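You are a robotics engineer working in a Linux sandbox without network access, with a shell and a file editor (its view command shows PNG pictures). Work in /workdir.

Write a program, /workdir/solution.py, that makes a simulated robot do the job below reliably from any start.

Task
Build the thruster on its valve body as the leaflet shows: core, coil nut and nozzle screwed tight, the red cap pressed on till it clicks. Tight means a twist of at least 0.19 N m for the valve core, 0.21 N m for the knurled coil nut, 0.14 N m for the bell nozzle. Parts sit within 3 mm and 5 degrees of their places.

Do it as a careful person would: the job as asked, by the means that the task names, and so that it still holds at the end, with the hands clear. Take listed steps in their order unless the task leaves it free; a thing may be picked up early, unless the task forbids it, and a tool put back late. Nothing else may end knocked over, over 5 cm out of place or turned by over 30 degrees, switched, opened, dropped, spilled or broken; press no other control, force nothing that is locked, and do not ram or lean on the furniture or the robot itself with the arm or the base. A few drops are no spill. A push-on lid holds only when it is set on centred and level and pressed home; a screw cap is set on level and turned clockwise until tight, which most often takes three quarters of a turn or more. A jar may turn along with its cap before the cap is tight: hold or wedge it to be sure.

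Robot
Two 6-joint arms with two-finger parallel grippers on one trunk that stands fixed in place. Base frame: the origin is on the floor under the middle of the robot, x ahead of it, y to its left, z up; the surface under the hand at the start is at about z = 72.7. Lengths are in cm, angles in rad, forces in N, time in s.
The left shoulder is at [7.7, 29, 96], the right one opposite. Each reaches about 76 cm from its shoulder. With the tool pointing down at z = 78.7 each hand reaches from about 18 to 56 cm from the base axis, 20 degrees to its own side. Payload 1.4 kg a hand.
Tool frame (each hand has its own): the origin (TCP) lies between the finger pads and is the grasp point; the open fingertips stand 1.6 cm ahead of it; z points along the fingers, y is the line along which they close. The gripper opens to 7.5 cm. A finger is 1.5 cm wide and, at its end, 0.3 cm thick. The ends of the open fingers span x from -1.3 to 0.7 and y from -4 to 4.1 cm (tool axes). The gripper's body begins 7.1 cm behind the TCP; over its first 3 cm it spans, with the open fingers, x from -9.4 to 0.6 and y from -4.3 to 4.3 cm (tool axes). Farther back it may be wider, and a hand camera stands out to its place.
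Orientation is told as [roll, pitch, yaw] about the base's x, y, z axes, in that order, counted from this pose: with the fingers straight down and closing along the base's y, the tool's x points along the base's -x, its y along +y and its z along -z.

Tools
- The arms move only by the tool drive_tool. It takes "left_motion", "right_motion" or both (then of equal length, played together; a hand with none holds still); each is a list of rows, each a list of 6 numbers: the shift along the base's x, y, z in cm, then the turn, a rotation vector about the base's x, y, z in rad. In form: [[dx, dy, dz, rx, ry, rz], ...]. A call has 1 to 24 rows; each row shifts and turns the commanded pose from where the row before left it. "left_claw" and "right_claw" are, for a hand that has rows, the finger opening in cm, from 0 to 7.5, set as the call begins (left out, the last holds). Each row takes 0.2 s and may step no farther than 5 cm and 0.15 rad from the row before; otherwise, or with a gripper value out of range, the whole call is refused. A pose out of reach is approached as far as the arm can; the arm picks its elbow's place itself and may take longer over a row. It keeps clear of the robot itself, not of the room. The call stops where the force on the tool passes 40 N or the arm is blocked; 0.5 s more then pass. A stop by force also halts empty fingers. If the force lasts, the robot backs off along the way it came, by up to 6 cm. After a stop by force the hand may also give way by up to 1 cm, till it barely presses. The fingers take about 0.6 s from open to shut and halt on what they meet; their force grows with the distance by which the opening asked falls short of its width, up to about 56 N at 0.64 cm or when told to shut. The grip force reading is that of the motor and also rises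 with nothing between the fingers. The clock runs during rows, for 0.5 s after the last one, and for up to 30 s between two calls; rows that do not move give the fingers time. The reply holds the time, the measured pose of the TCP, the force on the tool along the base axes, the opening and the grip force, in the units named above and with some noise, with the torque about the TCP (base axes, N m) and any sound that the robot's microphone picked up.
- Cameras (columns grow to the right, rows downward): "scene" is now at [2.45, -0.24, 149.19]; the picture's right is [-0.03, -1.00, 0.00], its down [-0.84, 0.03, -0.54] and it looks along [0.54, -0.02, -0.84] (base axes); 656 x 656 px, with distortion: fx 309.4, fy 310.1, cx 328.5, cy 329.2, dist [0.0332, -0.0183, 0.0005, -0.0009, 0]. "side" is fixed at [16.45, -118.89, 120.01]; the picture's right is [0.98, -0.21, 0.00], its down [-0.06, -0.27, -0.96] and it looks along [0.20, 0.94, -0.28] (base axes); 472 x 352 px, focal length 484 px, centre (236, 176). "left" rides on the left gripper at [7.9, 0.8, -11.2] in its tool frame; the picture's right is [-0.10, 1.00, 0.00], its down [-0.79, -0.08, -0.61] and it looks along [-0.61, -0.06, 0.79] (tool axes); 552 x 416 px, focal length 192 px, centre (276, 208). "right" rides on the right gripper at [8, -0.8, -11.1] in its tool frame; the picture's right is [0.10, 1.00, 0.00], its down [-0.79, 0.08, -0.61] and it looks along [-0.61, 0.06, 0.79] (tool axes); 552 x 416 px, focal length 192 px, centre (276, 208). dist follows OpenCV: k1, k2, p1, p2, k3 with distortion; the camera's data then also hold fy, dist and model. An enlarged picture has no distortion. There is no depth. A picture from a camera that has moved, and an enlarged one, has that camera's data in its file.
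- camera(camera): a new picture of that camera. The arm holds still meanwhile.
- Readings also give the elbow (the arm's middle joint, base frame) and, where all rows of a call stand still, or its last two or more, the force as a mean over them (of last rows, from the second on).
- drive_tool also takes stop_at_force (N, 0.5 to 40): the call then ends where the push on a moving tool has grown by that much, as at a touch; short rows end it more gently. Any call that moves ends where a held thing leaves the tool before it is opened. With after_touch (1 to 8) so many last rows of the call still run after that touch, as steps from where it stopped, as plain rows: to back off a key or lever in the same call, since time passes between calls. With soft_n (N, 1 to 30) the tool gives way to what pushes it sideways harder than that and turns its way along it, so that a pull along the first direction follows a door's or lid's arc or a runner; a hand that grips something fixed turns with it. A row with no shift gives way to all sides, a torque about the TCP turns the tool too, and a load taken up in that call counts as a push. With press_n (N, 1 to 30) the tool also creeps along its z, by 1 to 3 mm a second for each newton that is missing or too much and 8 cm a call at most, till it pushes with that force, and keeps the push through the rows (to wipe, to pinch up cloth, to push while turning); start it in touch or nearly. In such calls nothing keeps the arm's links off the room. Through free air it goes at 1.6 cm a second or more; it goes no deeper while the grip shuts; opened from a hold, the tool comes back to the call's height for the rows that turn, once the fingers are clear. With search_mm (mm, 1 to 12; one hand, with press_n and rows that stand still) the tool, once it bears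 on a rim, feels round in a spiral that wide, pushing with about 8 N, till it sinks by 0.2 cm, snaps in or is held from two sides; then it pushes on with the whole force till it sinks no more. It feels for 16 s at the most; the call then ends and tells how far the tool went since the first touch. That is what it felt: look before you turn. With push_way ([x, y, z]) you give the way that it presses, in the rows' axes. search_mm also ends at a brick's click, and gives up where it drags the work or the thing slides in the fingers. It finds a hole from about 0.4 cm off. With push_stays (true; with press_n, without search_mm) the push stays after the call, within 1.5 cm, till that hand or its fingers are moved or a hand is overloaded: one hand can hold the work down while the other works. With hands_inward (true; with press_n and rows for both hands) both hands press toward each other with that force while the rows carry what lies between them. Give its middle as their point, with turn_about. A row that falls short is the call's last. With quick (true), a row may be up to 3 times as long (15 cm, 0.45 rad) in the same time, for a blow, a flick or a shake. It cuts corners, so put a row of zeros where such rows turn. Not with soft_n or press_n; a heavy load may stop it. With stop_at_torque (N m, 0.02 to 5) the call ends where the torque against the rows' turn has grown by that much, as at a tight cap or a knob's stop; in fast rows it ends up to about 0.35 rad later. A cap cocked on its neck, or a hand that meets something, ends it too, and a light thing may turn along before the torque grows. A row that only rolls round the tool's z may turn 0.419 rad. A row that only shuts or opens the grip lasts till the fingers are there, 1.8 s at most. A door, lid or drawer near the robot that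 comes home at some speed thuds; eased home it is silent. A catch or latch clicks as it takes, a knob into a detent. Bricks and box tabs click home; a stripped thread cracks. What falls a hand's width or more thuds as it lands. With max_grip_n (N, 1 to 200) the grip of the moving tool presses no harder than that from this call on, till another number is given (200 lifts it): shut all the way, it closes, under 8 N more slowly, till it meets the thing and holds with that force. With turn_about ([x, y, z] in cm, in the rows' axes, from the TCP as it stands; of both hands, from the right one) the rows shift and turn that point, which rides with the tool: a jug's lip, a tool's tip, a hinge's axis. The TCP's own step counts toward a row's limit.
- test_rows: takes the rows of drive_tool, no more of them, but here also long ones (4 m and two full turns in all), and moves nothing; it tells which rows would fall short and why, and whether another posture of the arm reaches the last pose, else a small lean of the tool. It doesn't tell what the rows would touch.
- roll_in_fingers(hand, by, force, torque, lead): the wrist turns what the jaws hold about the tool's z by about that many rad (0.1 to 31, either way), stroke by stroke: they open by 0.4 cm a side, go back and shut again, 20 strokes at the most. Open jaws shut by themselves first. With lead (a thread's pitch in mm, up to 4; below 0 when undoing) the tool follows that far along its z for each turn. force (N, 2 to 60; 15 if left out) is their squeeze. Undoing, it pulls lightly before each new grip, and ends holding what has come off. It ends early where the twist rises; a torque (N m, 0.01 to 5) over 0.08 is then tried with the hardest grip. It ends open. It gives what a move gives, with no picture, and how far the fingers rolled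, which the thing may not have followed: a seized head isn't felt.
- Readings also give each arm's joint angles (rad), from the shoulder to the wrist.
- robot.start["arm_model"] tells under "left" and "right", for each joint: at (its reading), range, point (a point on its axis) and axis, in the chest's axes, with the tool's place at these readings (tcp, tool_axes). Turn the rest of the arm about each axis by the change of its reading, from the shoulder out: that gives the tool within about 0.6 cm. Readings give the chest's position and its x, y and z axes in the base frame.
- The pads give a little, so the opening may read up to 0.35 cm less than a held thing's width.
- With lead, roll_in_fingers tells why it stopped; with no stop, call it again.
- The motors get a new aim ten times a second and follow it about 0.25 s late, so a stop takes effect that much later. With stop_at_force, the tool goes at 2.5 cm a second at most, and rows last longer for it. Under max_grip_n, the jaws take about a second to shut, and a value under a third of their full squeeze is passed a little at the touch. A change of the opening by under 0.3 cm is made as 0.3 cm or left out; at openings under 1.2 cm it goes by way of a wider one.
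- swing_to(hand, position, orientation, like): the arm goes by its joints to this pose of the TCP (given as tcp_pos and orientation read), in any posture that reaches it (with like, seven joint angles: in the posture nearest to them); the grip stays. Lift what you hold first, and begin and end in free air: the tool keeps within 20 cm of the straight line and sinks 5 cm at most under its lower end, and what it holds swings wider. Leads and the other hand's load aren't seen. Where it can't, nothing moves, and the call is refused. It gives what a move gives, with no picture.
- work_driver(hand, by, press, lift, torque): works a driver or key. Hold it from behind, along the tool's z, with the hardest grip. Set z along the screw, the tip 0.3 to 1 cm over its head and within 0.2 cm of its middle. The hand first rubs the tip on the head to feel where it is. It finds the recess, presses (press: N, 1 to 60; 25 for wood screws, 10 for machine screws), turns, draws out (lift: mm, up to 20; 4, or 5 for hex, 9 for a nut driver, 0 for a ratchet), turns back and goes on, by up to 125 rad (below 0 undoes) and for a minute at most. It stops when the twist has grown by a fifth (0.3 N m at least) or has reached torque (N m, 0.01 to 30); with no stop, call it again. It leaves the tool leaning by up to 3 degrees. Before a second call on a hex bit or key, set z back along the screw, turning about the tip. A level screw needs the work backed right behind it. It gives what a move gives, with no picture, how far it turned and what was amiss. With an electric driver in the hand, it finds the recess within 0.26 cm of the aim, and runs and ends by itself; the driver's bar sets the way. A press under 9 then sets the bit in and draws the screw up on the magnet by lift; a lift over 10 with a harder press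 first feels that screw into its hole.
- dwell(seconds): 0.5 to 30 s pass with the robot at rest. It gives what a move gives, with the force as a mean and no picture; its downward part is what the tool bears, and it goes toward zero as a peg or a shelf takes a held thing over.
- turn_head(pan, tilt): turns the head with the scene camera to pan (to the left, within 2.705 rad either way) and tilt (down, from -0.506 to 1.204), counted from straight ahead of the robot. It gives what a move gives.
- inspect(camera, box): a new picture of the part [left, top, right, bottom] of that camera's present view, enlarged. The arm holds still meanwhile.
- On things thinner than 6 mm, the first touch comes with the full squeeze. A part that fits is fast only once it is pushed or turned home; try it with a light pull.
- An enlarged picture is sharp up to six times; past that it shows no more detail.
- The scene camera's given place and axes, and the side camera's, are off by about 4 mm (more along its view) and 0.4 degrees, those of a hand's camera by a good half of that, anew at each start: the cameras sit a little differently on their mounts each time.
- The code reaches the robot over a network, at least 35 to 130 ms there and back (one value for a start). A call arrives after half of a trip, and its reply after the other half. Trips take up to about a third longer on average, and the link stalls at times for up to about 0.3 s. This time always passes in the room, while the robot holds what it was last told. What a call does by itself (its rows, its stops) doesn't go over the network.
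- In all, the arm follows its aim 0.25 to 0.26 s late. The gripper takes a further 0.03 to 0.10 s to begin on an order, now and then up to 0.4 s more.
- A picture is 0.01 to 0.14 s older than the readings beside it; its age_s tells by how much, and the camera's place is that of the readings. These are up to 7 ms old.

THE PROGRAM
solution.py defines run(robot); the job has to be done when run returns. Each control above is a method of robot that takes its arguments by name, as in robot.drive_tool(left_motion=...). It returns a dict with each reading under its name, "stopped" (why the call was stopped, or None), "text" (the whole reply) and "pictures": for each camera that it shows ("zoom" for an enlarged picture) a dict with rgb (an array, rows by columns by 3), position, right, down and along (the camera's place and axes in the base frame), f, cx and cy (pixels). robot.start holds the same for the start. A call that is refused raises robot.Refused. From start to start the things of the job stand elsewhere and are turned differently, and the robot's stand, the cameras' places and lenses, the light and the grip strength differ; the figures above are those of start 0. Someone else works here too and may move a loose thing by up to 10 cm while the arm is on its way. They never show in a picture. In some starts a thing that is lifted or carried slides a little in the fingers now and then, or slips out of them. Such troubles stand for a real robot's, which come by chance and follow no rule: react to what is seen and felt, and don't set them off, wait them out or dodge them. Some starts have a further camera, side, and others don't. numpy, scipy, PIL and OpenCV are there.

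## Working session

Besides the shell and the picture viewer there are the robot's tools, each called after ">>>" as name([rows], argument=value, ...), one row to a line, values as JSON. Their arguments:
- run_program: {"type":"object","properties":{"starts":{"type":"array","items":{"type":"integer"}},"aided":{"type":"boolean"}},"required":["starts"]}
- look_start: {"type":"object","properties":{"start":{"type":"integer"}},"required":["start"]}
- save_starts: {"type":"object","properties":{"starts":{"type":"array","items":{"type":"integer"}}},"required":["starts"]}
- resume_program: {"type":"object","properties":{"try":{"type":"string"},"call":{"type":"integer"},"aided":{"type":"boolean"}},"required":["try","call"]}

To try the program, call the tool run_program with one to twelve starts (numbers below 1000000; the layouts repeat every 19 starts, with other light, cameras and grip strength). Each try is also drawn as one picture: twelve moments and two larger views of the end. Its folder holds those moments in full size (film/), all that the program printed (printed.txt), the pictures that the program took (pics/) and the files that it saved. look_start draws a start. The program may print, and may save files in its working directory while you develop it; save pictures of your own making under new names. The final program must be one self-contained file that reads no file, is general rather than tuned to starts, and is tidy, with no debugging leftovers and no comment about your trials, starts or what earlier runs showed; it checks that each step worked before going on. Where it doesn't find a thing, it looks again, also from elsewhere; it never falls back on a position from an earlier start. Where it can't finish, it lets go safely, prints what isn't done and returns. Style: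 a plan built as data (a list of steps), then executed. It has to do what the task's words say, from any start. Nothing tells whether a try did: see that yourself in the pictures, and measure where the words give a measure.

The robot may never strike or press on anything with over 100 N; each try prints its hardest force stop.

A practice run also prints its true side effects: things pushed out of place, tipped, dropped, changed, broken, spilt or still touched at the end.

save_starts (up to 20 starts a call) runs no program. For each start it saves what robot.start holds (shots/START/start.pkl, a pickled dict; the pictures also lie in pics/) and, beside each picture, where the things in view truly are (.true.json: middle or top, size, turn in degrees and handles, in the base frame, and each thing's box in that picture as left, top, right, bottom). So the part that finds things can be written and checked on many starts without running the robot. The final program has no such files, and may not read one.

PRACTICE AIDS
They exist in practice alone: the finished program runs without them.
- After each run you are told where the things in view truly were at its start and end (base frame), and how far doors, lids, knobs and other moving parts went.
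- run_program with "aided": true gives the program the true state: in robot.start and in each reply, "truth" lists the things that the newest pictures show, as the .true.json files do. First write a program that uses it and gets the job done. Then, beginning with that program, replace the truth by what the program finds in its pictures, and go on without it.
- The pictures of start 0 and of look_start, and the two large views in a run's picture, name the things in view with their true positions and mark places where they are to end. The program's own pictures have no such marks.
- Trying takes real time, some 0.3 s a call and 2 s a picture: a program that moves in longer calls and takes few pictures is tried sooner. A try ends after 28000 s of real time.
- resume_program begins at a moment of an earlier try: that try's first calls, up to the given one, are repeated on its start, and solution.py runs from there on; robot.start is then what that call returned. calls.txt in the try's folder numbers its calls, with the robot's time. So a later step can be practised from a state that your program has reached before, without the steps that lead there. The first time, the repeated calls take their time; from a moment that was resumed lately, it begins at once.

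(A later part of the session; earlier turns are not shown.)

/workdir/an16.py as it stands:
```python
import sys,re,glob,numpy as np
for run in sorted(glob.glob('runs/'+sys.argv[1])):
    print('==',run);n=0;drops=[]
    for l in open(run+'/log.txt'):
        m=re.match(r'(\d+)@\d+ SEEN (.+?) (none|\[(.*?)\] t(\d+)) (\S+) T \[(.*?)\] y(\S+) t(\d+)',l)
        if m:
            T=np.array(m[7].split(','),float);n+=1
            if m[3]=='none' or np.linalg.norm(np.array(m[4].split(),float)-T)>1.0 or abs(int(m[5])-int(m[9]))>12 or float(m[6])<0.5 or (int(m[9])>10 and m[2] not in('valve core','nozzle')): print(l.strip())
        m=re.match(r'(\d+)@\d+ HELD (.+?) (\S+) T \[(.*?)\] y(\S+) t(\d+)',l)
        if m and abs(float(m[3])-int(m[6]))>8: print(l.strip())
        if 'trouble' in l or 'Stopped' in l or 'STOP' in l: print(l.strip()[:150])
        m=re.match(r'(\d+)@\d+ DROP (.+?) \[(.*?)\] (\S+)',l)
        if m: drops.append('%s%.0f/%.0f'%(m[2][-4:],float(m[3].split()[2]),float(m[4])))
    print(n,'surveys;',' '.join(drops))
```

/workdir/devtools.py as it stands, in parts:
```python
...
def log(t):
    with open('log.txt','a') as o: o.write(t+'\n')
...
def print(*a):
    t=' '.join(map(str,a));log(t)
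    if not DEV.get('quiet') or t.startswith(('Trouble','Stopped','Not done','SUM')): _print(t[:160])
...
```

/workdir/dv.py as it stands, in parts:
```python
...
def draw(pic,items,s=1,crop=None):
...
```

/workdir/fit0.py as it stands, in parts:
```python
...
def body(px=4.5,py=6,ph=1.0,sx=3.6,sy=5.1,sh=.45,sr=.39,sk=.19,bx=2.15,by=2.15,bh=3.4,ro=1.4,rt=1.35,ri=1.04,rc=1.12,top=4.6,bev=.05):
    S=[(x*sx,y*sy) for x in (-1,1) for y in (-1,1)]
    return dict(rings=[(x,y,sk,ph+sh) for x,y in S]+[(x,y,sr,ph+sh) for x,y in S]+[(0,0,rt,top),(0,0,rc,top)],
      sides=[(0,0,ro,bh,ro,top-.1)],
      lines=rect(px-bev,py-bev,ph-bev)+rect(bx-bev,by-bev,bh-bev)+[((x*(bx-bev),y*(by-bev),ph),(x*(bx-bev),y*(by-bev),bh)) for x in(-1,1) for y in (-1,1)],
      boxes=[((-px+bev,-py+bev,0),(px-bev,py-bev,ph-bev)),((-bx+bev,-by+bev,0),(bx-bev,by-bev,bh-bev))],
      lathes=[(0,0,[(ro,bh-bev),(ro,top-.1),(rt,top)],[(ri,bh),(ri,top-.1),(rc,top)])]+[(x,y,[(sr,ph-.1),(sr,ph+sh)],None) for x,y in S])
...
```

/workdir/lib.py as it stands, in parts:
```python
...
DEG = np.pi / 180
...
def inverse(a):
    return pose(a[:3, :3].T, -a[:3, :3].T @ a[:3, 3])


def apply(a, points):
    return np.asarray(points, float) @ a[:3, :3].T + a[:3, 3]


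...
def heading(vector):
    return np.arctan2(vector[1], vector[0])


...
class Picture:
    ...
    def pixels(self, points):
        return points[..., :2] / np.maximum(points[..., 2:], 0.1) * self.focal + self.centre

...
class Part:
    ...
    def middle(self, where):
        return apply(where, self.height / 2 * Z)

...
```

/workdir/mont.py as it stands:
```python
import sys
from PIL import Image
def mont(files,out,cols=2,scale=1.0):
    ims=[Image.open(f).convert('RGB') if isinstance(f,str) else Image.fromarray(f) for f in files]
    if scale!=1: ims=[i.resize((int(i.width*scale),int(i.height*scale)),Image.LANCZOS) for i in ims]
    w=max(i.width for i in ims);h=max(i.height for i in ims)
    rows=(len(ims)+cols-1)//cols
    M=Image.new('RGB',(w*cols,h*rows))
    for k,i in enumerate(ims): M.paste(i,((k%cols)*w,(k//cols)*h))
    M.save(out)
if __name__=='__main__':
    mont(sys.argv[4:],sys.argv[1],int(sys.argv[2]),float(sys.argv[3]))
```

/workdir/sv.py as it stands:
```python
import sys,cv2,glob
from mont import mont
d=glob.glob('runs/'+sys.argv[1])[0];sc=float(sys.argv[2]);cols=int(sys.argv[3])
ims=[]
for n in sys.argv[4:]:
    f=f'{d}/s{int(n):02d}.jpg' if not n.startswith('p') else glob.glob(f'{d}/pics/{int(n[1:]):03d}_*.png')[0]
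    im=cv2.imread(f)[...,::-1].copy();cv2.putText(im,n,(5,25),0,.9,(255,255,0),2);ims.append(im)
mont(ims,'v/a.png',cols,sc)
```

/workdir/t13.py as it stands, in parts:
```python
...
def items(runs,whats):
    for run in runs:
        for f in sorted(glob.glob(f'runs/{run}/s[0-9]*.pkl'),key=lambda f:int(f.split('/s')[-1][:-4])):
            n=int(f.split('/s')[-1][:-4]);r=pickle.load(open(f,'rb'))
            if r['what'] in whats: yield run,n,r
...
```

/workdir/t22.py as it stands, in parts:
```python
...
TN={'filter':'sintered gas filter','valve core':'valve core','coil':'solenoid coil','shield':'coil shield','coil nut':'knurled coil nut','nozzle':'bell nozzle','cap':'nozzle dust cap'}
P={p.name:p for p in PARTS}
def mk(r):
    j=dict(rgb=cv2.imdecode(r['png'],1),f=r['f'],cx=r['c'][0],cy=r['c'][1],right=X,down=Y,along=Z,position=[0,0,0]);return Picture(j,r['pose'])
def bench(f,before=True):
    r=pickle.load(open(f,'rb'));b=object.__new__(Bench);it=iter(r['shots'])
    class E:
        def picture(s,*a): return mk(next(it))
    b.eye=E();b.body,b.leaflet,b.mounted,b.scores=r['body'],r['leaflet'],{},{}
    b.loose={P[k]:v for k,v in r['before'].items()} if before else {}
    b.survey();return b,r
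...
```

>>> run_program(starts=[1,4,6,8,9,13,14,16], aided=true)

```text
start 1: the program ran to its end; ended at 1106 s after 576 calls; force stops 0; side effects: none; picture: runs/037_start1/film.png
truly, at the start (base frame, cm): sintered gas filter middle [29.2, -4.6, 74.0], turned 83.0 degrees; solenoid coil middle [54.0, 12.5, 74.1], turned 57.0 degrees; coil shield middle [57.9, -22.1, 73.6], turned 166.0 degrees; valve core middle [41.1, -17.0, 74.8], turned 112.0 degrees; knurled coil nut middle [50.2, -31.3, 73.4], turned -69.0 degrees; bell nozzle middle [52.6, 31.4, 74.3], turned 123.0 degrees; nozzle dust cap middle [42.7, 11.3, 73.5], turned -147.0 degrees
truly, at the end (base frame, cm): sintered gas filter middle [45.8, -12.5, 73.7], turned 80.0 degrees; solenoid coil middle [53.1, 7.8, 74.1], turned 54.0 degrees; coil shield middle [57.2, -19.4, 73.6], turned 168.0 degrees; valve core middle [45.9, 1.7, 74.3], turned 6.0 degrees; knurled coil nut middle [56.3, -27.6, 74.2], turned 96.0 degrees; bell nozzle middle [34.7, 13.1, 74.3], turned 154.0 degrees; nozzle dust cap middle [49.9, 11.4, 73.5], turned -152.0 degrees; mirror segment middle [39.0, -67.0, 73.5], turned -96.0 degrees; mirror segment middle [47.5, -67.0, 73.5], turned -76.0 degrees; mirror segment middle [39.0, -76.0, 73.5], turned -70.0 degrees

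start 4: the program ran to its end; ended at 1034 s after 654 calls; force stops 0; side effects: none; picture: runs/037_start4/film.png
truly, at the start (base frame, cm): sintered gas filter middle [46.9, 14.4, 74.0], turned -141.0 degrees; solenoid coil middle [53.8, 21.5, 74.1], turned -162.0 degrees; coil shield middle [44.7, -19.9, 73.6], turned 133.0 degrees; valve core middle [39.8, 3.1, 74.8], turned 69.0 degrees; knurled coil nut middle [58.0, -28.3, 73.4], turned -170.0 degrees; bell nozzle middle [52.4, 46.6, 74.3], turned -141.0 degrees; nozzle dust cap middle [54.1, 31.4, 73.5], turned 48.0 degrees
truly, at the end (base frame, cm): sintered gas filter middle [48.1, 24.2, 73.7], turned 156.0 degrees; solenoid coil middle [51.2, 19.0, 74.1], turned -129.0 degrees; coil shield middle [51.6, -3.3, 73.6], turned 160.0 degrees; valve core middle [61.1, -1.4, 74.8], turned 169.0 degrees; knurled coil nut middle [63.6, -8.2, 73.4], turned 54.0 degrees; bell nozzle middle [39.2, 18.0, 74.3], turned 23.0 degrees; nozzle dust cap middle [44.7, 28.0, 73.5], turned 65.0 degrees; mirror segment middle [44.0, -52.0, 73.5], turned -96.0 degrees; mirror segment middle [44.0, -61.0, 73.5], turned -70.0 degrees; mirror segment middle [52.5, -52.0, 73.5], turned -76.0 degrees; mirror segment middle [52.5, -61.0, 73.5], turned -87.0 degrees

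start 6: the program ran to its end; ended at 1181 s after 647 calls; force stops 0; side effects: none; picture: runs/037_start6/film.png
truly, at the start (base frame, cm): sintered gas filter middle [31.6, 24.3, 74.0], turned -96.0 degrees; solenoid coil middle [47.3, 5.9, 74.1], turned 91.0 degrees; coil shield middle [31.5, -14.1, 73.6], turned 53.0 degrees; valve core middle [23.4, -24.6, 74.8], turned 164.0 degrees; knurled coil nut middle [43.0, -15.5, 73.4], turned -129.0 degrees; bell nozzle middle [24.4, 10.8, 74.3], turned 178.0 degrees; nozzle dust cap middle [42.2, 23.0, 73.5], turned 97.0 degrees
truly, at the end (base frame, cm): sintered gas filter middle [40.5, 12.5, 73.7], turned 97.0 degrees; solenoid coil middle [45.9, 3.1, 74.1], turned 101.0 degrees; coil shield middle [37.0, -13.7, 73.6], turned 58.0 degrees; valve core middle [37.8, 2.8, 74.3], turned -57.0 degrees; knurled coil nut middle [40.7, -28.4, 73.4], turned 146.0 degrees; bell nozzle middle [41.8, -16.6, 74.3], turned 117.0 degrees; nozzle dust cap middle [49.6, 8.4, 73.5], turned 114.0 degrees; mirror segment middle [34.0, -67.0, 73.5], turned -96.0 degrees; mirror segment middle [42.5, -67.0, 73.5], turned -76.0 degrees; mirror segment middle [34.0, -76.0, 73.5], turned -70.0 degrees; mirror segment middle [42.5, -76.0, 73.5], turned -87.0 degrees

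start 8: the program ran to its end; ended at 1325 s after 728 calls; force stops 0; side effects: none; picture: runs/037_start8/film.png
truly, at the start (base frame, cm): sintered gas filter middle [43.5, 21.0, 74.0], turned -60.0 degrees; solenoid coil middle [42.4, 51.5, 74.1], turned -19.0 degrees; coil shield middle [45.4, -13.8, 73.6], turned 121.0 degrees; valve core middle [49.1, -0.2, 74.8], turned 77.0 degrees; knurled coil nut middle [38.2, -30.6, 73.4], turned -72.0 degrees; bell nozzle middle [41.7, 29.8, 74.3], turned 43.0 degrees; nozzle dust cap middle [41.1, 11.9, 73.5], turned -99.0 degrees; mirror segment middle [39.0, -52.0, 73.5], turned -96.0 degrees; mirror segment middle [47.5, -52.0, 73.5], turned -76.0 degrees; leaflet middle [67.4, 33.7, 86.0], turned -76.0 degrees
truly, at the end (base frame, cm): sintered gas filter middle [58.9, 7.4, 73.7], turned -87.0 degrees; solenoid coil middle [53.1, 25.2, 74.1], turned -20.0 degrees; coil shield middle [45.9, -4.0, 73.6], turned 137.0 degrees; valve core middle [45.0, 10.0, 74.8], turned -52.0 degrees; knurled coil nut middle [47.2, -8.9, 73.4], turned -87.0 degrees; bell nozzle middle [37.9, 18.9, 75.4], turned -125.0 degrees; nozzle dust cap middle [39.0, 14.4, 73.5], turned -104.0 degrees; mirror segment middle [39.0, -52.0, 73.5], turned -96.0 degrees; mirror segment middle [39.0, -61.0, 73.5], turned -70.0 degrees; mirror segment middle [47.5, -52.0, 73.5], turned -76.0 degrees; mirror segment middle [47.5, -61.0, 73.5], turned -87.0 degrees

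start 9: the program ran to its end; ended at 1206 s after 649 calls; force stops 0; side effects: none; picture: runs/037_start9/film.png
truly, at the start (base frame, cm): sintered gas filter middle [61.9, 28.5, 74.0], turned -3.0 degrees; solenoid coil middle [30.8, 42.5, 74.1], turned 67.0 degrees; coil shield middle [46.1, 0.1, 73.6], turned -116.0 degrees; valve core middle [58.6, -15.6, 74.8], turned 161.0 degrees; knurled coil nut middle [46.2, -16.2, 73.4], turned -105.0 degrees; bell nozzle middle [34.7, 33.0, 74.3], turned 78.0 degrees; nozzle dust cap middle [52.3, 22.7, 73.5], turned -173.0 degrees
truly, at the end (base frame, cm): sintered gas filter middle [40.9, 24.7, 73.7], turned -135.0 degrees; solenoid coil middle [45.3, 24.8, 74.1], turned 10.0 degrees; coil shield middle [48.5, 2.0, 73.6], turned -119.0 degrees; valve core middle [34.2, -2.5, 74.3], turned 54.0 degrees; knurled coil nut middle [37.9, 18.0, 73.4], turned 29.0 degrees; bell nozzle middle [47.8, 12.5, 74.3], turned 59.0 degrees; nozzle dust cap middle [55.4, 21.3, 73.5], turned -171.0 degrees; mirror segment middle [44.0, -52.0, 73.5], turned -96.0 degrees; mirror segment middle [44.0, -61.0, 73.5], turned -70.0 degrees; mirror segment middle [52.5, -52.0, 73.5], turned -76.0 degrees; mirror segment middle [52.5, -61.0, 73.5], turned -87.0 degrees

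start 13: the program ran to its end; ended at 1061 s after 650 calls; force stops 0; side effects: none; picture: runs/037_start13/film.png
truly, at the start (base frame, cm): sintered gas filter middle [52.1, -11.6, 74.0], turned 147.0 degrees; solenoid coil middle [46.2, 15.2, 74.1], turned 133.0 degrees; coil shield middle [34.5, 8.4, 73.6], turned -98.0 degrees; valve core middle [64.5, -13.8, 74.8], turned 36.0 degrees; knurled coil nut middle [45.4, -18.3, 73.4], turned 69.0 degrees; bell nozzle middle [40.2, -2.1, 74.3], turned 148.0 degrees; nozzle dust cap middle [45.4, 25.5, 73.5], turned 62.0 degrees; mirror segment middle [39.0, -62.0, 73.5], turned -96.0 degrees; mirror segment middle [47.5, -62.0, 73.5], turned -76.0 degrees; mirror segment middle [39.0, -71.0, 73.5], turned -70.0 degrees; leaflet middle [69.9, 13.9, 86.0], turned -95.0 degrees; mirror segment middle [47.5, -71.0, 73.5], turned -87.0 degrees
truly, at the end (base frame, cm): sintered gas filter middle [37.3, -12.0, 73.7], turned 101.0 degrees; solenoid coil middle [30.4, -8.1, 74.7], turned -154.0 degrees; coil shield middle [41.6, 7.2, 73.6], turned -70.0 degrees; valve core middle [54.1, 7.4, 74.3], turned -4.0 degrees; knurled coil nut middle [40.3, -12.5, 73.4], turned 38.0 degrees; bell nozzle middle [45.4, 9.5, 74.3], turned 15.0 degrees; nozzle dust cap middle [36.9, 17.7, 73.5], turned 85.0 degrees; mirror segment middle [39.0, -62.0, 73.5], turned -96.0 degrees; mirror segment middle [39.0, -71.0, 73.5], turned -70.0 degrees; mirror segment middle [47.5, -62.0, 73.5], turned -76.0 degrees; mirror segment middle [47.5, -71.0, 73.5], turned -87.0 degrees

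start 14: the program ran to its end; ended at 1102 s after 653 calls; force stops 0; side effects: none; picture: runs/037_start14/film.png
truly, at the start (base frame, cm): sintered gas filter middle [52.5, -7.5, 74.0], turned -120.0 degrees; solenoid coil middle [40.5, 15.5, 74.1], turned -128.0 degrees; coil shield middle [38.5, -27.0, 73.6], turned -155.0 degrees; valve core middle [33.0, 3.8, 74.8], turned 99.0 degrees; knurled coil nut middle [23.5, 13.2, 73.4], turned 87.0 degrees; bell nozzle middle [40.5, -10.0, 74.3], turned -119.0 degrees; nozzle dust cap middle [35.1, 25.2, 73.5], turned 174.0 degrees; leaflet middle [61.9, 19.6, 86.0], turned -83.0 degrees
truly, at the end (base frame, cm): sintered gas filter middle [30.8, -27.4, 73.7], turned -169.0 degrees; solenoid coil middle [43.0, 15.6, 74.1], turned -119.0 degrees; coil shield middle [48.8, -12.5, 73.6], turned -123.0 degrees; valve core middle [33.7, 11.6, 74.3], turned 36.0 degrees; knurled coil nut middle [37.4, 15.8, 73.4], turned -24.0 degrees; bell nozzle middle [41.5, -7.4, 74.3], turned -93.0 degrees; nozzle dust cap middle [43.7, -16.1, 73.5], turned 163.0 degrees; mirror segment middle [34.0, -57.0, 73.5], turned -96.0 degrees; mirror segment middle [34.0, -66.0, 73.5], turned -70.0 degrees; mirror segment middle [42.5, -57.0, 73.5], turned -76.0 degrees; mirror segment middle [42.5, -66.0, 73.5], turned -87.0 degrees

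start 16: the program ran to its end; ended at 1072 s after 639 calls; force stops 0; side effects: none; picture: runs/037_start16/film.png
truly, at the start (base frame, cm): sintered gas filter middle [35.3, 10.0, 74.0], turned -151.0 degrees; solenoid coil middle [40.6, 4.1, 74.1], turned -22.0 degrees; coil shield middle [48.2, -29.9, 73.6], turned -114.0 degrees; valve core middle [28.8, -7.2, 74.8], turned -104.0 degrees; knurled coil nut middle [38.8, -31.2, 73.4], turned -90.0 degrees; bell nozzle middle [52.7, 14.9, 74.3], turned 114.0 degrees; nozzle dust cap middle [45.9, -15.8, 73.5], turned 93.0 degrees; mirror segment middle [39.0, -67.0, 73.5], turned -96.0 degrees
truly, at the end (base frame, cm): sintered gas filter middle [38.0, 10.0, 73.7], turned 7.0 degrees; solenoid coil middle [46.3, 4.3, 74.1], turned -12.0 degrees; coil shield middle [51.0, -18.3, 73.6], turned -123.0 degrees; valve core middle [41.3, -1.1, 74.3], turned -58.0 degrees; knurled coil nut middle [46.9, -20.6, 73.4], turned -72.0 degrees; bell nozzle middle [39.0, -14.2, 74.3], turned 162.0 degrees; nozzle dust cap middle [43.6, -14.2, 73.5], turned 66.0 degrees; mirror segment middle [39.0, -67.0, 73.5], turned -96.0 degrees; mirror segment middle [47.5, -67.0, 73.5], turned -76.0 degrees; mirror segment middle [39.0, -76.0, 73.5], turned -70.0 degrees
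```

```bash
cd /workdir; python an16.py '037*'
```

```text
== runs/037_start1
177@313 SEEN filter [32.6 -9.1 74. ] t0 0.83 T [32.3, -9.6, 74.0] y-53.0 t180
184@332 HELD filter 0.91 T [33.0, -9.3, 77.6] y-53.0 t179
trouble neither hand can get at the nozzle
trouble neither hand can get at the nozzle
285@529 SEEN nozzle [61.3 27.8 74.4] t80 0.49 T [61.3, 27.6, 74.3] y-148.0 t80
trouble the fingers do not get round the nozzle
414@790 SEEN nozzle [61.1 27.7 74.4] t80 0.49 T [61.1, 27.5, 74.3] y-143.0 t81
trouble neither hand can get at the nozzle
418@802 SEEN nozzle [61.1 27.7 74.4] t80 0.49 T [61.1, 27.5, 74.3] y-143.0 t81
483@937 SEEN filter [ 37.1 -12.   73.7] t90 0.74 T [36.9, -12.5, 73.7] y68.0 t90
30 surveys; lter6/2 core7/87 coil6/0 ield5/0  nut7/3 zzle7/76 cap6/2 lter9/2 core8/69 coil5/1 ield5/0  nut8/2 cap6/1 lter6/3 core6/60 coil5/0 ield5/0  nut8/1 zzle6/73 cap7/1 lter5/64 coil4/2 ield5/0  nut6/1 cap6/1
== runs/037_start13
195@305 SEEN filter [ 50.1 -12.8  74. ] t0 0.84 T [50.0, -12.4, 74.0] y122.0 t180
203@317 HELD filter 0.85 T [49.6, -12.7, 77.2] y122.0 t179
231@362 SEEN coil [42.9 16.8 74.7] t90 0.76 T [43.0, 17.2, 74.7] y56.0 t90
247@392 SEEN coil [32.4 -8.8 74.7] t90 0.71 T [43.0, 17.2, 74.7] y56.0 t90
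354@558 SEEN filter [ 49.6 -13.1  74. ] t0 0.84 T [49.5, -12.7, 74.0] y122.0 t180
364@573 HELD filter 0.99 T [48.9, -13.1, 76.8] y122.0 t179
412@656 SEEN coil [37.9 -4.9 74.1] t0 0.78 T [37.8, -4.5, 74.1] y-5.0 t180
422@670 HELD coil 0.78 T [37.6, -4.7, 77.3] y-5.0 t179
506@808 SEEN cap [58.9 25.9 73.5] t180 0.69 T [59.0, 26.2, 73.5] y-149.0 t180
524@844 SEEN cap [32.6 26.7 75. ] t90 0.62 T [32.8, 27.1, 75.0] y-1.0 t90
544@884 SEEN filter [ 47.2 -13.   73.7] t90 0.78 T [47.1, -12.7, 73.7] y97.0 t90
559@912 SEEN filter [ 31.8 -18.   73.7] t90 0.67 T [31.8, -17.5, 73.7] y30.0 t90
578@944 SEEN coil [38.5 -4.2 74.1] t0 0.80 T [38.5, -3.8, 74.1] y0.0 t180
586@958 HELD coil 0.94 T [38.1, -4.2, 77.2] y0.0 t179
33 surveys; lter6/1 core8/103 coil4/2 ield6/1  nut6/1 zzle7/70 cap5/1 lter6/1 core13/44 coil7/55 ield5/0  nut9/2 zzle5/74 cap11/2 lter5/1 core6/64 coil5/1 ield5/0  nut6/0 zzle10/38 cap6/56 lter8/59 coil5/3 ield6/0  nut5/0 cap7/1
== runs/037_start14
183@295 SEEN filter [50.4 -7.2 73.7] t90 0.78 T [50.1, -6.6, 73.7] y-84.0 t90
341@565 SEEN filter [ 30.9 -10.   73.7] t90 0.70 T [30.6, -9.6, 73.7] y-139.0 t90
359@600 SEEN valve core [37.  13.2 74.3] t106 0.47 T [36.6, 13.7, 74.3] y-10.0 t106
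trouble neither hand can get at the valve core
363@608 SEEN valve core [37.  13.2 74.3] t106 0.47 T [36.6, 13.7, 74.3] y-10.0 t106
trouble the valve core is not to be seen on the table
385@657 SEEN valve core [37.  13.2 74.3] t106 0.46 T [36.6, 13.7, 74.3] y-10.0 t106
trouble neither hand can get at the valve core
485@825 SEEN cap [46.6 25.  73.5] t180 0.63 T [46.1, 25.5, 73.5] y98.0 t180
505@861 SEEN cap [32.1 27.2 75. ] t90 0.60 T [31.7, 27.6, 75.0] y-178.0 t90
526@896 SEEN filter [ 25.5 -13.8  73.7] t90 0.61 T [25.2, -13.3, 73.7] y-178.0 t90
586@988 SEEN coil nut [32.2 19.6 73.4] t0 0.71 T [31.8, 20.1, 73.4] y-15.0 t180
597@1004 HELD coil nut 0.69 T [31.7, 20.0, 76.5] y-15.0 t180
608@1021 SEEN cap [32.8 23.3 73.5] t0 0.71 T [32.3, 23.8, 73.5] y-130.0 t180
trouble the cap lies the other way round
617@1038 SEEN cap [32.8 23.3 73.5] t180 0.67 T [32.3, 23.8, 73.5] y-130.0 t180
636@1073 SEEN cap [ 39.6 -26.8  75. ] t90 0.65 T [39.4, -26.2, 75.0] y-179.0 t90
33 surveys; lter5/1 core6/66 coil5/0 ield8/8  nut7/2 zzle6/78 cap8/3 lter9/1 core8/87 coil6/0 ield7/2  nut5/1 zzle6/75 cap10/7 lter6/56 coil6/0 ield8/3  nut8/1 zzle9/54 cap9/89 lter6/84 coil5/1 ield8/1  nut8/0 cap7/56
== runs/037_start16
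187@295 SEEN filter [37.3  0.2 73.7] t90 0.60 T [37.6, 0.7, 73.7] y-164.0 t90
205@325 SEEN filter [31.9  9.  73.7] t90 0.63 T [32.1, 9.5, 73.7] y150.0 t90
300@485 SEEN coil nut [ 37.7 -33.1  74.2] t90 0.62 T [38.2, -32.9, 74.2] y-48.0 t90
365@604 SEEN filter [38.9 10.4 73.7] t90 0.69 T [39.1, 11.0, 73.7] y131.0 t90
529@890 SEEN filter [45.8  9.5 73.7] t90 0.74 T [46.2, 10.1, 73.7] y115.0 t90
545@925 SEEN filter [31.9 26.7 73.7] t90 0.66 T [32.0, 27.3, 73.7] y0.0 t90
32 surveys; lter7/1 core6/86 coil5/1 ield5/2  nut5/3 zzle6/80 cap6/1 lter10/82 core5/68 coil6/0 ield7/4  nut6/68 zzle12/52 cap6/1 lter8/67 core7/66 coil5/1 ield6/0  nut8/2 zzle6/73 cap8/2 lter6/69 coil5/0 ield5/0  nut8/2 cap5/1
== runs/037_start4
STOP 62 stopped in row 4 (left hand): the held thing left the tool; the commanded pose is now the measured one
trouble the valve core is not in the hand
119@191 SEEN coil nut [ 56.9 -28.3  73.4] t0 0.86 T [58.0, -28.3, 73.4] y-170.0 t0
STOP 255 stopped in row 4 (left hand): the held thing left the tool; the commanded pose is now the measured one
trouble the coil is not in the hand
STOP 365 stopped in row 4 (left hand): the held thing left the tool; the commanded pose is now the measured one
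trouble the filter is not in the hand
370@582 SEEN filter [43.8 11.7 73.7] t90 0.75 T [44.3, 11.6, 73.7] y-39.0 t90
387@614 SEEN filter [39.2 27.3 73.7] t90 0.68 T [39.5, 27.1, 73.7] y-179.0 t90
522@821 SEEN filter [41.6 22.6 73.7] t90 0.71 T [42.0, 22.4, 73.7] y175.0 t90
trouble the fingers do not get round the coil
610@954 SEEN cap [60.5 20.3 73.5] t0 0.72 T [60.8, 20.2, 73.5] y-168.0 t180
trouble the cap lies the other way round
618@970 SEEN cap [60.4 20.3 73.5] t180 0.73 T [60.8, 20.2, 73.5] y-168.0 t180
636@1006 SEEN cap [32.6 26.9 75. ] t90 0.72 T [33.0, 26.6, 75.0] y150.0 t90
35 surveys; lter7/1 core6/57 coil5/0 ield8/7  nut6/1 zzle6/67 cap5/1 lter7/0 core6/104 coil5/1 ield6/0  nut9/0 zzle6/81 cap8/1 lter5/85 core7/67 coil4/1 ield5/0  nut11/2 zzle6/53 cap9/1 lter8/57 coil5/1 ield5/0  nut9/0 cap6/66
== runs/037_start6
145@235 SEEN nozzle [23.4 11.1 74.4] t80 0.68 T [24.4, 10.8, 74.3] y178.0 t80
163@264 SEEN cap [41.2 23.3 73.5] t0 0.71 T [42.2, 23.0, 73.5] y97.0 t0
183@299 SEEN filter [29.1 24.8 73.7] t90 0.74 T [30.1, 24.5, 73.7] y-82.0 t90
trouble neither hand can get at the coil nut
trouble neither hand can get at the coil nut
404@706 SEEN filter [40.7 24.6 74. ] t0 0.82 T [41.7, 24.2, 74.0] y-101.0 t180
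411@724 HELD filter 1.09 T [41.1, 24.4, 77.3] y-100.0 t179
555@1005 SEEN filter [36.  17.4 73.7] t90 0.75 T [37.0, 17.1, 73.7] y-56.0 t90
611@1111 SEEN coil nut [ 40.1 -28.1  73.4] t0 0.72 T [41.0, -28.4, 73.4] y157.0 t180
619@1129 HELD coil nut 0.40 T [41.0, -28.5, 76.9] y158.0 t180
33 surveys; lter9/0 core7/58 coil5/0 ield5/0  nut5/1 zzle7/65 cap9/5 lter6/82 core7/62 coil6/1 ield6/1  nut5/1 zzle6/74 cap5/1 lter8/2 core5/98 coil6/1 ield6/1  nut7/3 zzle10/41 cap9/1 lter8/46 coil6/1 ield4/1  nut5/1 cap9/2
== runs/037_start8
trouble the coil nut is not in the hand
221@395 SEEN filter [36.9 20.8 73.7] t90 0.73 T [37.0, 20.8, 73.7] y-92.0 t90
241@437 SEEN filter [ 31.9 -27.2  73.7] t90 0.70 T [31.7, -26.8, 73.7] y180.0 t90
260@472 SEEN valve core [35.4 -4.9 74.3] t106 0.44 T [35.4, -4.8, 74.3] y47.0 t106
392@706 SEEN filter none 0.00 T [58.9, 7.4, 73.7] y-87.0 t90
trouble the filter is not to be seen on the table
414@744 SEEN filter none 0.00 T [58.9, 7.4, 73.7] y-87.0 t90
trouble the filter is not to be seen on the table
436@784 SEEN filter none 0.00 T [58.9, 7.4, 73.7] y-87.0 t90
trouble the filter is not to be seen on the table
458@822 SEEN valve core [39.5 -0.5 74.3] t106 0.48 T [39.5, -0.4, 74.3] y28.0 t106
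574@1018 SEEN filter none 0.00 T [58.9, 7.4, 73.7] y-87.0 t90
trouble the filter is not to be seen on the table
596@1054 SEEN filter none 0.00 T [58.9, 7.4, 73.7] y-87.0 t90
trouble the filter is not to be seen on the table
618@1093 SEEN filter none 0.00 T [58.9, 7.4, 73.7] y-87.0 t90
trouble the filter is not to be seen on the table
trouble the cap is no longer where it was
trouble the cap is no longer where it was
trouble the cap is no longer where it was
37 surveys; lter6/1 core6/97 coil8/4 ield6/0  nut9/1 zzle8/59 cap5/0 lter10/38 core6/94 coil5/1 ield5/0  nut6/1 zzle6/66 cap5/1 core8/73 coil5/2 ield5/0  nut6/1 zzle9/75 cap5/0 coil4/2 ield5/0  nut7/1
== runs/037_start9
36@59 SEEN filter [61.  29.3 74. ] t0 0.79 T [61.9, 28.5, 74.0] y-3.0 t0
54@89 SEEN valve core [ 57.4 -14.5  74.8] t90 0.47 T [58.6, -15.6, 74.8] y161.0 t90
73@125 SEEN valve core [32.1 18.2 74.3] t106 0.51 T [32.9, 17.4, 74.3] y-149.0 t106
93@165 SEEN coil [30.1 43.4 74.1] t0 0.73 T [30.8, 42.5, 74.1] y67.0 t0
112@198 SEEN shield [45.2  1.  73.6] t0 0.84 T [46.1, 0.1, 73.6] y-116.0 t0
131@232 SEEN coil nut [ 45.3 -15.2  73.4] t0 0.88 T [46.2, -16.2, 73.4] y-105.0 t0
168@302 SEEN nozzle [32.4 26.9 74.4] t80 0.60 T [33.1, 26.1, 74.3] y-22.0 t80
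185@331 SEEN cap [51.5 23.5 73.5] t0 0.74 T [52.3, 22.7, 73.5] y-173.0 t0
203@362 SEEN filter [60.3 28.  74. ] t0 0.80 T [61.3, 27.2, 74.0] y-5.0 t0
221@394 SEEN valve core [49.3 11.1 74.3] t106 0.48 T [50.2, 10.3, 74.3] y161.0 t106
238@423 SEEN valve core [31.8 17.9 74.3] t106 0.48 T [32.6, 17.1, 74.3] y150.0 t106
257@463 SEEN coil [44.2 32.2 74.1] t0 0.70 T [45.0, 31.5, 74.1] y22.0 t0
276@492 SEEN shield [45.8  1.3 73.6] t0 0.83 T [46.7, 0.4, 73.6] y-116.0 t0
294@524 SEEN coil nut [ 48.6 -11.9  73.4] t0 0.85 T [49.6, -12.9, 73.4] y-101.0 t0
314@560 SEEN nozzle [39.5 25.6 74.4] t80 0.61 T [40.3, 24.9, 74.3] y-52.0 t80
331@596 SEEN nozzle [32.3 27.  74.4] t80 0.67 T [33.1, 26.2, 74.3] y159.0 t80
351@634 SEEN cap [52.3 23.  73.5] t0 0.75 T [53.2, 22.2, 73.5] y-175.0 t0
369@666 SEEN filter [57.7 26.6 73.7] t90 0.77 T [58.7, 25.8, 73.7] y-80.0 t90
385@704 SEEN filter [32.2 27.1 73.7] t90 0.65 T [33.0, 26.3, 73.7] y-179.0 t90
402@736 SEEN valve core [48.4 11.9 74.3] t106 0.48 T [49.3, 11.1, 74.3] y17.0 t106
421@774 SEEN valve core [31.8 -0.2 74.3] t106 0.55 T [32.6, -1.1, 74.3] y70.0 t106
441@804 SEEN coil [47.4 29.9 74.1] t0 0.68 T [48.2, 29.1, 74.1] y15.0 t0
461@841 SEEN shield [46.4  2.3 73.6] t0 0.83 T [47.3, 1.4, 73.6] y-113.0 t0
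479@875 SEEN coil nut [ 50.7 -10.1  74.2] t90 0.58 T [51.8, -11.1, 74.1] y135.0 t90
496@912 SEEN coil nut [32.6 27.  74.2] t90 0.74 T [33.4, 26.2, 74.2] y149.0 t90
517@952 SEEN nozzle [37.9 18.5 74.4] t80 0.59 T [38.8, 17.7, 74.3] y164.0 t81
536@989 SEEN cap [53.2 23.2 73.5] t0 0.74 T [54.1, 22.5, 73.5] y-172.0 t0
556@1025 SEEN filter [41.7 23.2 74. ] t0 0.78 T [42.5, 22.4, 74.0] y-158.0 t0
574@1058 SEEN coil [48.3 29.2 74.1] t0 0.71 T [49.2, 28.5, 74.1] y15.0 t0
594@1091 SEEN shield [47.9  2.7 73.6] t0 0.83 T [48.8, 1.8, 73.6] y-118.0 t0
611@1124 SEEN coil nut [33.1 26.5 74.2] t90 0.76 T [33.9, 25.7, 74.2] y150.0 t90
631@1167 SEEN cap [54.  22.7 73.5] t0 0.75 T [54.9, 21.9, 73.5] y-172.0 t0
33 surveys; lter5/0 core6/83 coil7/8 ield5/1  nut7/1 zzle6/63 cap5/1 lter5/1 core6/83 coil8/2 ield5/0  nut6/0 zzle6/68 cap5/0 lter5/51 core6/104 coil8/0 ield5/0  nut8/91 zzle7/53 cap5/1 lter5/1 coil8/2 ield6/1  nut7/77 cap5/1
```

```bash
cd /workdir; cat dv.py | head -60; cat > t32.py <<'E'
from t22 import *
ims=[]
for f in sys.argv[1:]:
    b,r=bench('runs/037_start%s.pkl'%f);part=P[r['part']]
    t=r['truth'][TN[part.name]];print(f,part.name,t['centre'],t['yaw'],t['tilt'],'body',b.body[:2,3],'leaf',b.leaflet[:2,3],heading(b.leaflet[:3,0])/DEG,{p.name:p.middle(x)[:2].round(1).tolist() for p,x in b.loose.items()})
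    for s in r['shots']:
        pic=mk(s);px=pic.pixels(apply(inverse(pic.pose),np.array(t['centre'])))
        if (px>0).all() and (px<pic.size).all():
            im=draw(pic,[(p.shape,inverse(pic.pose)@x) for p,x in b.loose.items()]);im=np.pad(im,((120,120),(120,120),(0,0)));u,v=px.astype(int)+120
            ims.append(cv2.resize(im[v-120:v+120,u-120:u+120],None,fx=2,fy=2));break
mont(ims,'v/a.png',3,1)
E
ls runs/037_start6/survey* | tr '\n' ' ' | sed 's/runs.037_start6.//g'; grep -n "neither\|no longer" -B3 runs/037_start6/log.txt runs/037_start8/log.txt | cut -c1-200 | head -50
```

```text
from lib import *
import pickle, time, sys
from mont import mont
def draw(pic,items,s=1,crop=None):
    im=cv2.resize(pic.rgb,None,fx=s,fy=s,interpolation=cv2.INTER_CUBIC).copy()
    allp=[]
    for k,(shape,where,*cov) in enumerate(items):
        _,px,_=pic.outline(shape,where,*cov);allp.append(px)
        col=[(255,0,255),(0,255,0),(255,128,0),(0,255,255)][k%4]
        for u,v in px*s: cv2.circle(im,(int((u-.5)*16),int((v-.5)*16)),14,col,-1,cv2.LINE_AA,4)
    if crop is not None:
        p=np.vstack(allp);lo=np.maximum((p.min(0)-crop)*s,0).astype(int);hi=((p.max(0)+crop)*s).astype(int)
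        im=im[lo[1]:hi[1],lo[0]:hi[0]]
    return im
import json,glob
from PIL import Image
def getpic(run,n):
    d=glob.glob('runs/'+run)[0];r=pickle.load(open(f'{d}/s{n:02d}.pkl','rb'))
    j=dict(rgb=cv2.imdecode(r['png'],1),f=r['f'],cx=r['c'][0],cy=r['c'][1],right=X,down=Y,along=Z,position=[0,0,0])
    return Picture(j,r['pose']),r
def hider(r):
    side,tool,gap=min(r['tools'],key=lambda t:np.linalg.norm(t[1][:3,3]-r['pose'][:3,3]))
    class A: pass
    a=A();a.tool=tool;a.gap=gap
    return lambda p: Arm.hides(a,p),tool
def bright(pic,g=.55):
    pic.rgb=(255*(pic.rgb/255.)**g).astype(np.uint8);return pic
survey107.pkl survey126.pkl survey145.pkl survey163.pkl survey183.pkl survey203.pkl survey220.pkl survey239.pkl survey259.pkl survey277.pkl survey281.pkl survey297.pkl survey329.pkl survey347.pkl survey36.pkl survey365.pkl survey384.pkl survey404.pkl survey421.pkl survey436.pkl survey459.pkl survey479.pkl survey499.pkl survey517.pkl survey536.pkl survey555.pkl survey57.pkl survey573.pkl survey591.pkl survey611.pkl survey630.pkl survey73.pkl survey90.pkl runs/037_start6/log.txt-134-267@447 DROP shield [32.94 -11.95 5.68] 0.83
runs/037_start6/log.txt-135-277@462 SEEN coil nut [ 44.9 -13.6  73.4] t0 0.58 T [45.7, -13.9, 73.4] y-176.0 t0
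runs/037_start6/log.txt-136-277@462 survey [0.75 0.84 0.86 0.81 0.58 0.52 0.65]
runs/037_start6/log.txt:137:trouble neither hand can get at the coil nut
runs/037_start6/log.txt-138-281@470 SEEN coil nut [ 44.9 -13.6  73.4] t0 0.56 T [45.7, -13.9, 73.4] y-176.0 t0
runs/037_start6/log.txt-139-281@470 survey [0.75 0.84 0.86 0.81 0.56 0.52 0.65]
runs/037_start6/log.txt:140:trouble neither hand can get at the coil nut
--
runs/037_start8/log.txt-284-700@1240 survey [0.74 0.72 0.87 0.00 0.89 0.54 0.69]
runs/037_start8/log.txt-285-700@1240 grasp cap left 1.38  False
runs/037_start8/log.txt-286-702@1252 hover 0.28 [-1.57 0.57 0.67] 0.21 <74>
runs/037_start8/log.txt:287:trouble the cap is no longer where it was
--
runs/037_start8/log.txt-289-708@1262 survey [0.74 0.71 0.87 0.00 0.90 0.54 0.69]
runs/037_start8/log.txt-290-711@1278 grasp cap left 1.28  False
runs/037_start8/log.txt-291-713@1283 hover 0.28 [-1.40 0.70 0.72] 0.22 <75>
runs/037_start8/log.txt:292:trouble the cap is no longer where it was
--
runs/037_start8/log.txt-294-719@1294 survey [0.74 0.71 0.87 0.00 0.89 0.54 0.68]
runs/037_start8/log.txt-295-722@1309 grasp cap left 1.36  False
runs/037_start8/log.txt-296-724@1314 hover 0.27 [-1.71 -0.01 -0.00] 0.21 <76>
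runs/037_start8/log.txt:297:trouble the cap is no longer where it was
```

```bash
cd /workdir; export OMP_NUM_THREADS=1 OPENBLAS_NUM_THREADS=1; python t32.py 6/survey277 14/survey359 8/survey392 8/survey700 1/survey414 6/survey611; cp v/a.png v/b.png; python sv.py 037_start8 1 2 74 76; grep -n "hover" runs/037_start6/log.txt | tail -3;  grep -n "^59.*hover" runs/037_start14/log.txt
```

```text
6/survey277 coil nut [45.7, -13.9, 73.4] -176.0 0 body [46.2 -5.7] leaf [56.1 13.9] 9.200504832926148 {'cap': [45.5, 15.9], 'coil': [44.7, 4.2], 'shield': [32.8, -12.2], 'filter': [40.7, 24.6], 'coil nut': [44.9, -13.6], 'valve core': [38.8, -11.4], 'nozzle': [29.6, -1.1]}
14/survey359 valve core [36.6, 13.7, 74.3] -10.0 106 body [47.4  3.4] leaf [52.9 17.9] 6.936149781863127 {'cap': [46.6, 25.0], 'coil': [42.7, 14.8], 'shield': [46.3, -20.8], 'filter': [36.8, -13.5], 'coil nut': [31.2, 15.1], 'valve core': [37.0, 13.2], 'nozzle': [43.1, -7.6]}
8/survey392 filter [58.9, 7.4, 73.7] -87.0 90 body [52.  9.] leaf [58.  31.3] 15.586155456869486 {'cap': [41.7, 11.7], 'coil': [51.7, 30.3], 'shield': [46.5, -7.1], 'coil nut': [45.3, -14.2], 'valve core': [39.5, -0.5], 'nozzle': [39.7, 19.1]}
8/survey700 cap [39.0, 14.4, 73.5] -104.0 0 body [52.  9.] leaf [58.  31.3] 15.586155456869486 {'cap': [39.0, 14.4], 'coil': [53.2, 25.2], 'shield': [46.1, -4.1], 'coil nut': [47.4, -9.1], 'valve core': [45.0, 10.0], 'nozzle': [37.9, 18.9]}
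1/survey414 nozzle [61.1, 27.5, 74.3] -143.0 81 body [52.3 -5.6] leaf [62.6 16.8] -8.809265707971909 {'cap': [46.7, 11.8], 'coil': [55.2, 8.1], 'shield': [57.2, -18.7], 'filter': [37.1, -12.0], 'coil nut': [53.4, -22.2], 'valve core': [46.1, 2.1], 'nozzle': [61.1, 27.7]}
6/survey611 coil nut [41.0, -28.4, 73.4] 157.0 180 body [46.2 -5.7] leaf [56.1 13.9] 9.200504832926148 {'cap': [48.4, 9.1], 'coil': [45.1, 3.5], 'shield': [36.2, -13.4], 'filter': [39.6, 12.8], 'coil nut': [40.1, -28.1], 'valve core': [36.9, 3.0], 'nozzle': [41.0, -16.3]}
277:594@1086 hover 0.79 [0.05 -0.13 0.01] 0.53 <75>
286:613@1122 hover 0.73 [0.00 0.04 -0.39] 0.73 <77>
295:632@1158 hover 0.67 [0.04 0.23 0.18] 0.34 <79>
```

View /workdir/v/b.png

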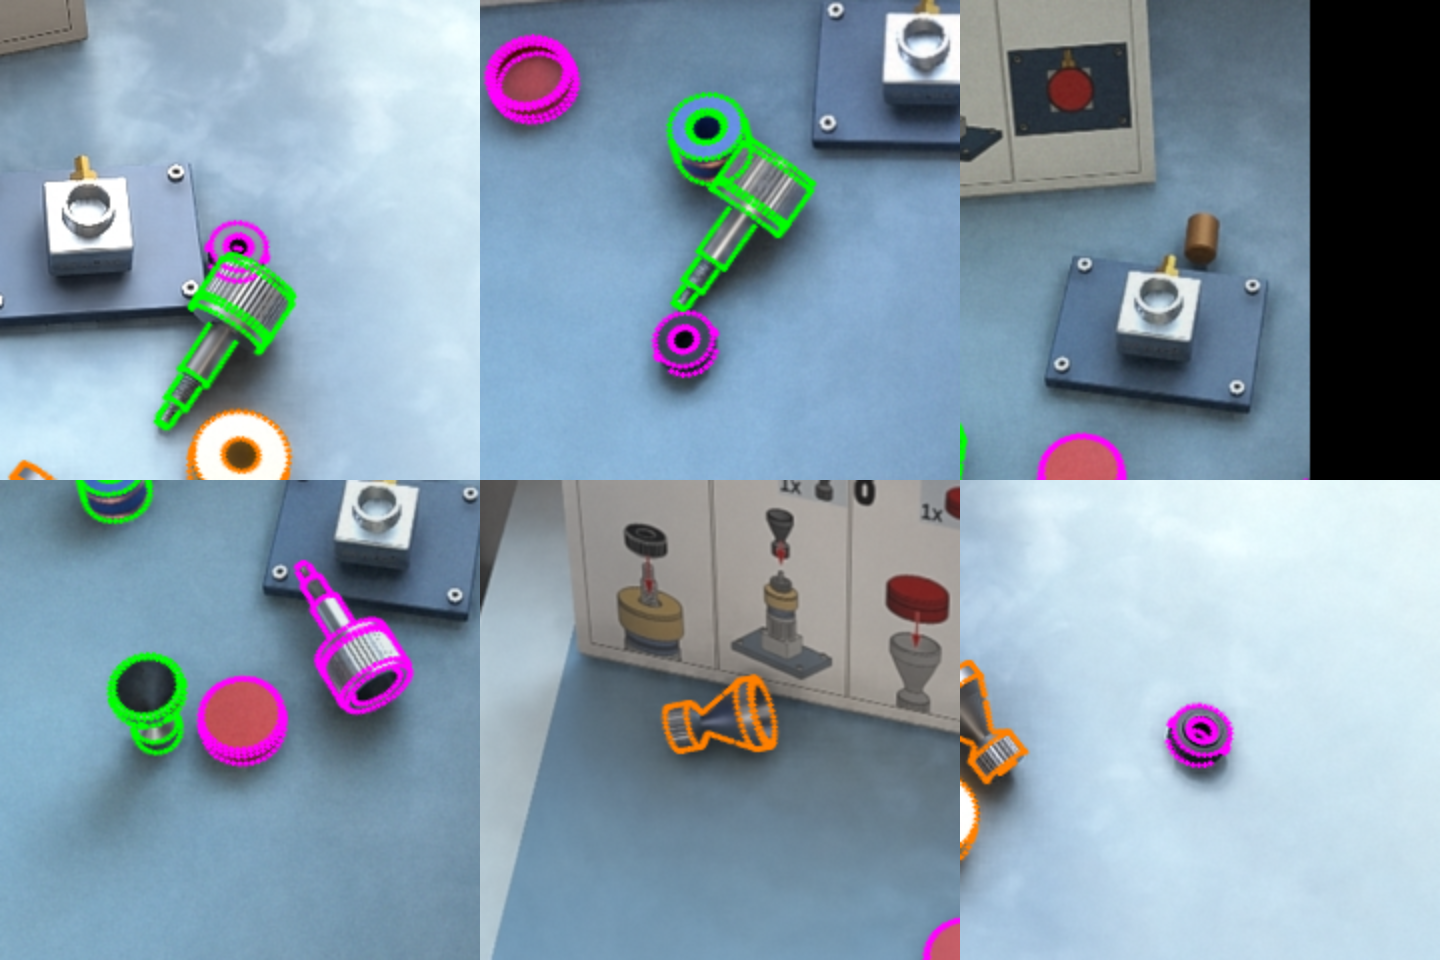

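View /workdir/v/a.png

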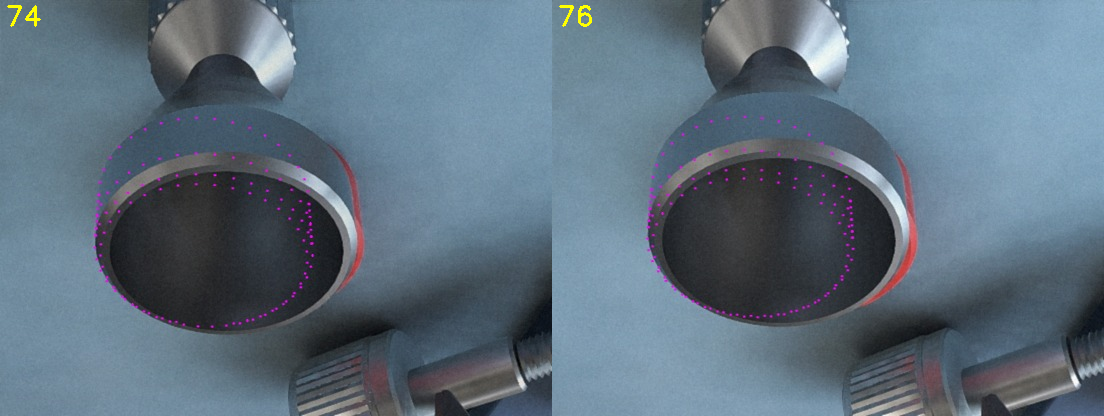

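```bash
cd /workdir; export OMP_NUM_THREADS=1 OPENBLAS_NUM_THREADS=1; cat > t33.py <<'E'
import glob,re
for f in sorted(glob.glob('runs/037*/log.txt')):
    cur=None
    for l in open(f):
        m=re.match(r'\d+@\d+ SEEN (.+?) \[.*\] t(\d+) \S+ T .* t(\d+)',l)
        if m: cur=m.groups()
        if ' hover ' in l and cur and cur[0] in('coil nut','cap','shield') and int(cur[2])%180<20 and cur[1]!='90':
            q=l.split();d=float(q[2])-float(q[-2])
            if cur[0]=='coil nut' or d<0.12 or int(cur[2])>90: print(f[9:-8],cur,l.strip())
E
python t33.py
```

```text
start1 ('coil nut', '0', '0') 121@215 hover 0.87 [0.01 -0.27 -0.11] 0.46 <27>
start1 ('coil nut', '0', '0') 255@473 hover 0.88 [0.05 -0.02 -0.11] 0.40 <41>
start1 ('coil nut', '0', '0') 399@770 hover 0.91 [0.05 -0.03 -0.11] 0.42 <54>
start1 ('coil nut', '0', '0') 541@1044 hover 0.92 [0.04 -0.02 -0.12] 0.41 <68>
start13 ('coil nut', '0', '0') 137@214 hover 0.87 [-0.10 -0.04 -0.21] 0.43 <29>
start13 ('coil nut', '0', '0') 284@451 hover 0.87 [-0.07 -0.06 -0.21] 0.43 <45>
start13 ('coil nut', '0', '0') 454@718 hover 0.87 [0.03 -0.05 -0.18] 0.40 <63>
start13 ('cap', '180', '180') 508@819 hover 0.75 [0.23 0.12 -0.11] 0.55 <69>
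start13 ('coil nut', '0', '0') 616@1008 hover 0.77 [-0.05 -0.08 -0.22] 0.37 <81>
start14 ('coil nut', '0', '0') 122@206 hover 0.84 [-0.21 0.62 0.08] 0.44 <27>
start14 ('coil nut', '0', '0') 277@460 hover 0.83 [-0.11 0.40 0.05] 0.43 <43>
start14 ('coil nut', '0', '0') 430@734 hover 0.78 [0.02 0.40 0.06] 0.46 <55>
start14 ('cap', '180', '180') 488@834 hover 0.77 [-0.04 -0.22 -0.23] 0.56 <61>
start14 ('coil nut', '0', '180') 589@996 hover 0.70 [0.04 0.52 -0.16] 0.66 <71>
start14 ('cap', '0', '180') 611@1029 hover 0.63 [-0.02 0.39 0.22] 0.74 <73>
start14 ('cap', '180', '180') 620@1047 hover 0.77 [0.16 0.33 0.22] 0.61 <74>
start16 ('coil nut', '0', '0') 126@200 hover 0.77 [-0.22 0.03 -0.28] 0.43 <29>
start16 ('coil nut', '0', '0') 460@779 hover 0.77 [-0.09 0.06 -0.25] 0.42 <63>
start16 ('coil nut', '0', '0') 605@1022 hover 0.74 [-0.07 0.06 -0.23] 0.42 <79>
start4 ('coil nut', '0', '0') 121@196 hover 0.90 [0.22 -0.10 -0.27] 0.42 <28>
start4 ('coil nut', '0', '0') 303@480 hover 0.90 [0.29 0.02 0.01] 0.44 <47>
start4 ('coil nut', '0', '0') 468@737 hover 0.92 [0.20 -0.08 -0.13] 0.46 <64>
start4 ('coil nut', '0', '0') 594@933 hover 0.90 [0.18 0.13 -0.24] 0.40 <77>
start4 ('cap', '0', '180') 613@962 hover 0.65 [0.06 -0.08 -0.07] 0.78 <79>
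start4 ('cap', '180', '180') 620@977 hover 0.75 [-0.17 -0.07 -0.07] 0.59 <80>
start6 ('coil nut', '0', '0') 128@211 hover 0.85 [-0.11 0.12 -0.05] 0.45 <29>
start6 ('coil nut', '0', '0') 313@545 hover 0.83 [-0.51 0.22 -0.14] 0.38 <45>
start6 ('coil nut', '0', '0') 331@575 hover 0.86 [-0.13 0.13 -0.04] 0.46 <47>
start6 ('coil nut', '0', '0') 501@910 hover 0.88 [-0.13 0.17 -0.09] 0.41 <65>
start6 ('coil nut', '0', '180') 613@1122 hover 0.73 [0.00 0.04 -0.39] 0.73 <77>
start8 ('coil nut', '0', '0') 135@247 hover 0.82 [-0.44 0.63 -0.29] 0.48 <29>
start8 ('coil nut', '0', '0') 148@275 hover 0.85 [-0.18 -0.17 0.56] 0.32 <30>
start8 ('coil nut', '0', '0') 321@591 hover 0.86 [-0.19 -0.24 0.36] 0.48 <48>
start8 ('coil nut', '0', '0') 520@934 hover 0.85 [-0.12 -0.15 0.33] 0.47 <62>
start8 ('coil nut', '0', '0') 682@1217 hover 0.85 [-0.11 -0.17 0.32] 0.46 <72>
start8 ('cap', '0', '0') 702@1252 hover 0.28 [-1.57 0.57 0.67] 0.21 <74>
start8 ('cap', '0', '0') 713@1283 hover 0.28 [-1.40 0.70 0.72] 0.22 <75>
start8 ('cap', '0', '0') 724@1314 hover 0.27 [-1.71 -0.01 -0.00] 0.21 <76>
start9 ('coil nut', '0', '0') 134@245 hover 0.86 [0.32 -0.17 0.23] 0.43 <29>
start9 ('coil nut', '0', '0') 297@537 hover 0.84 [0.15 -0.41 0.22] 0.40 <47>
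```

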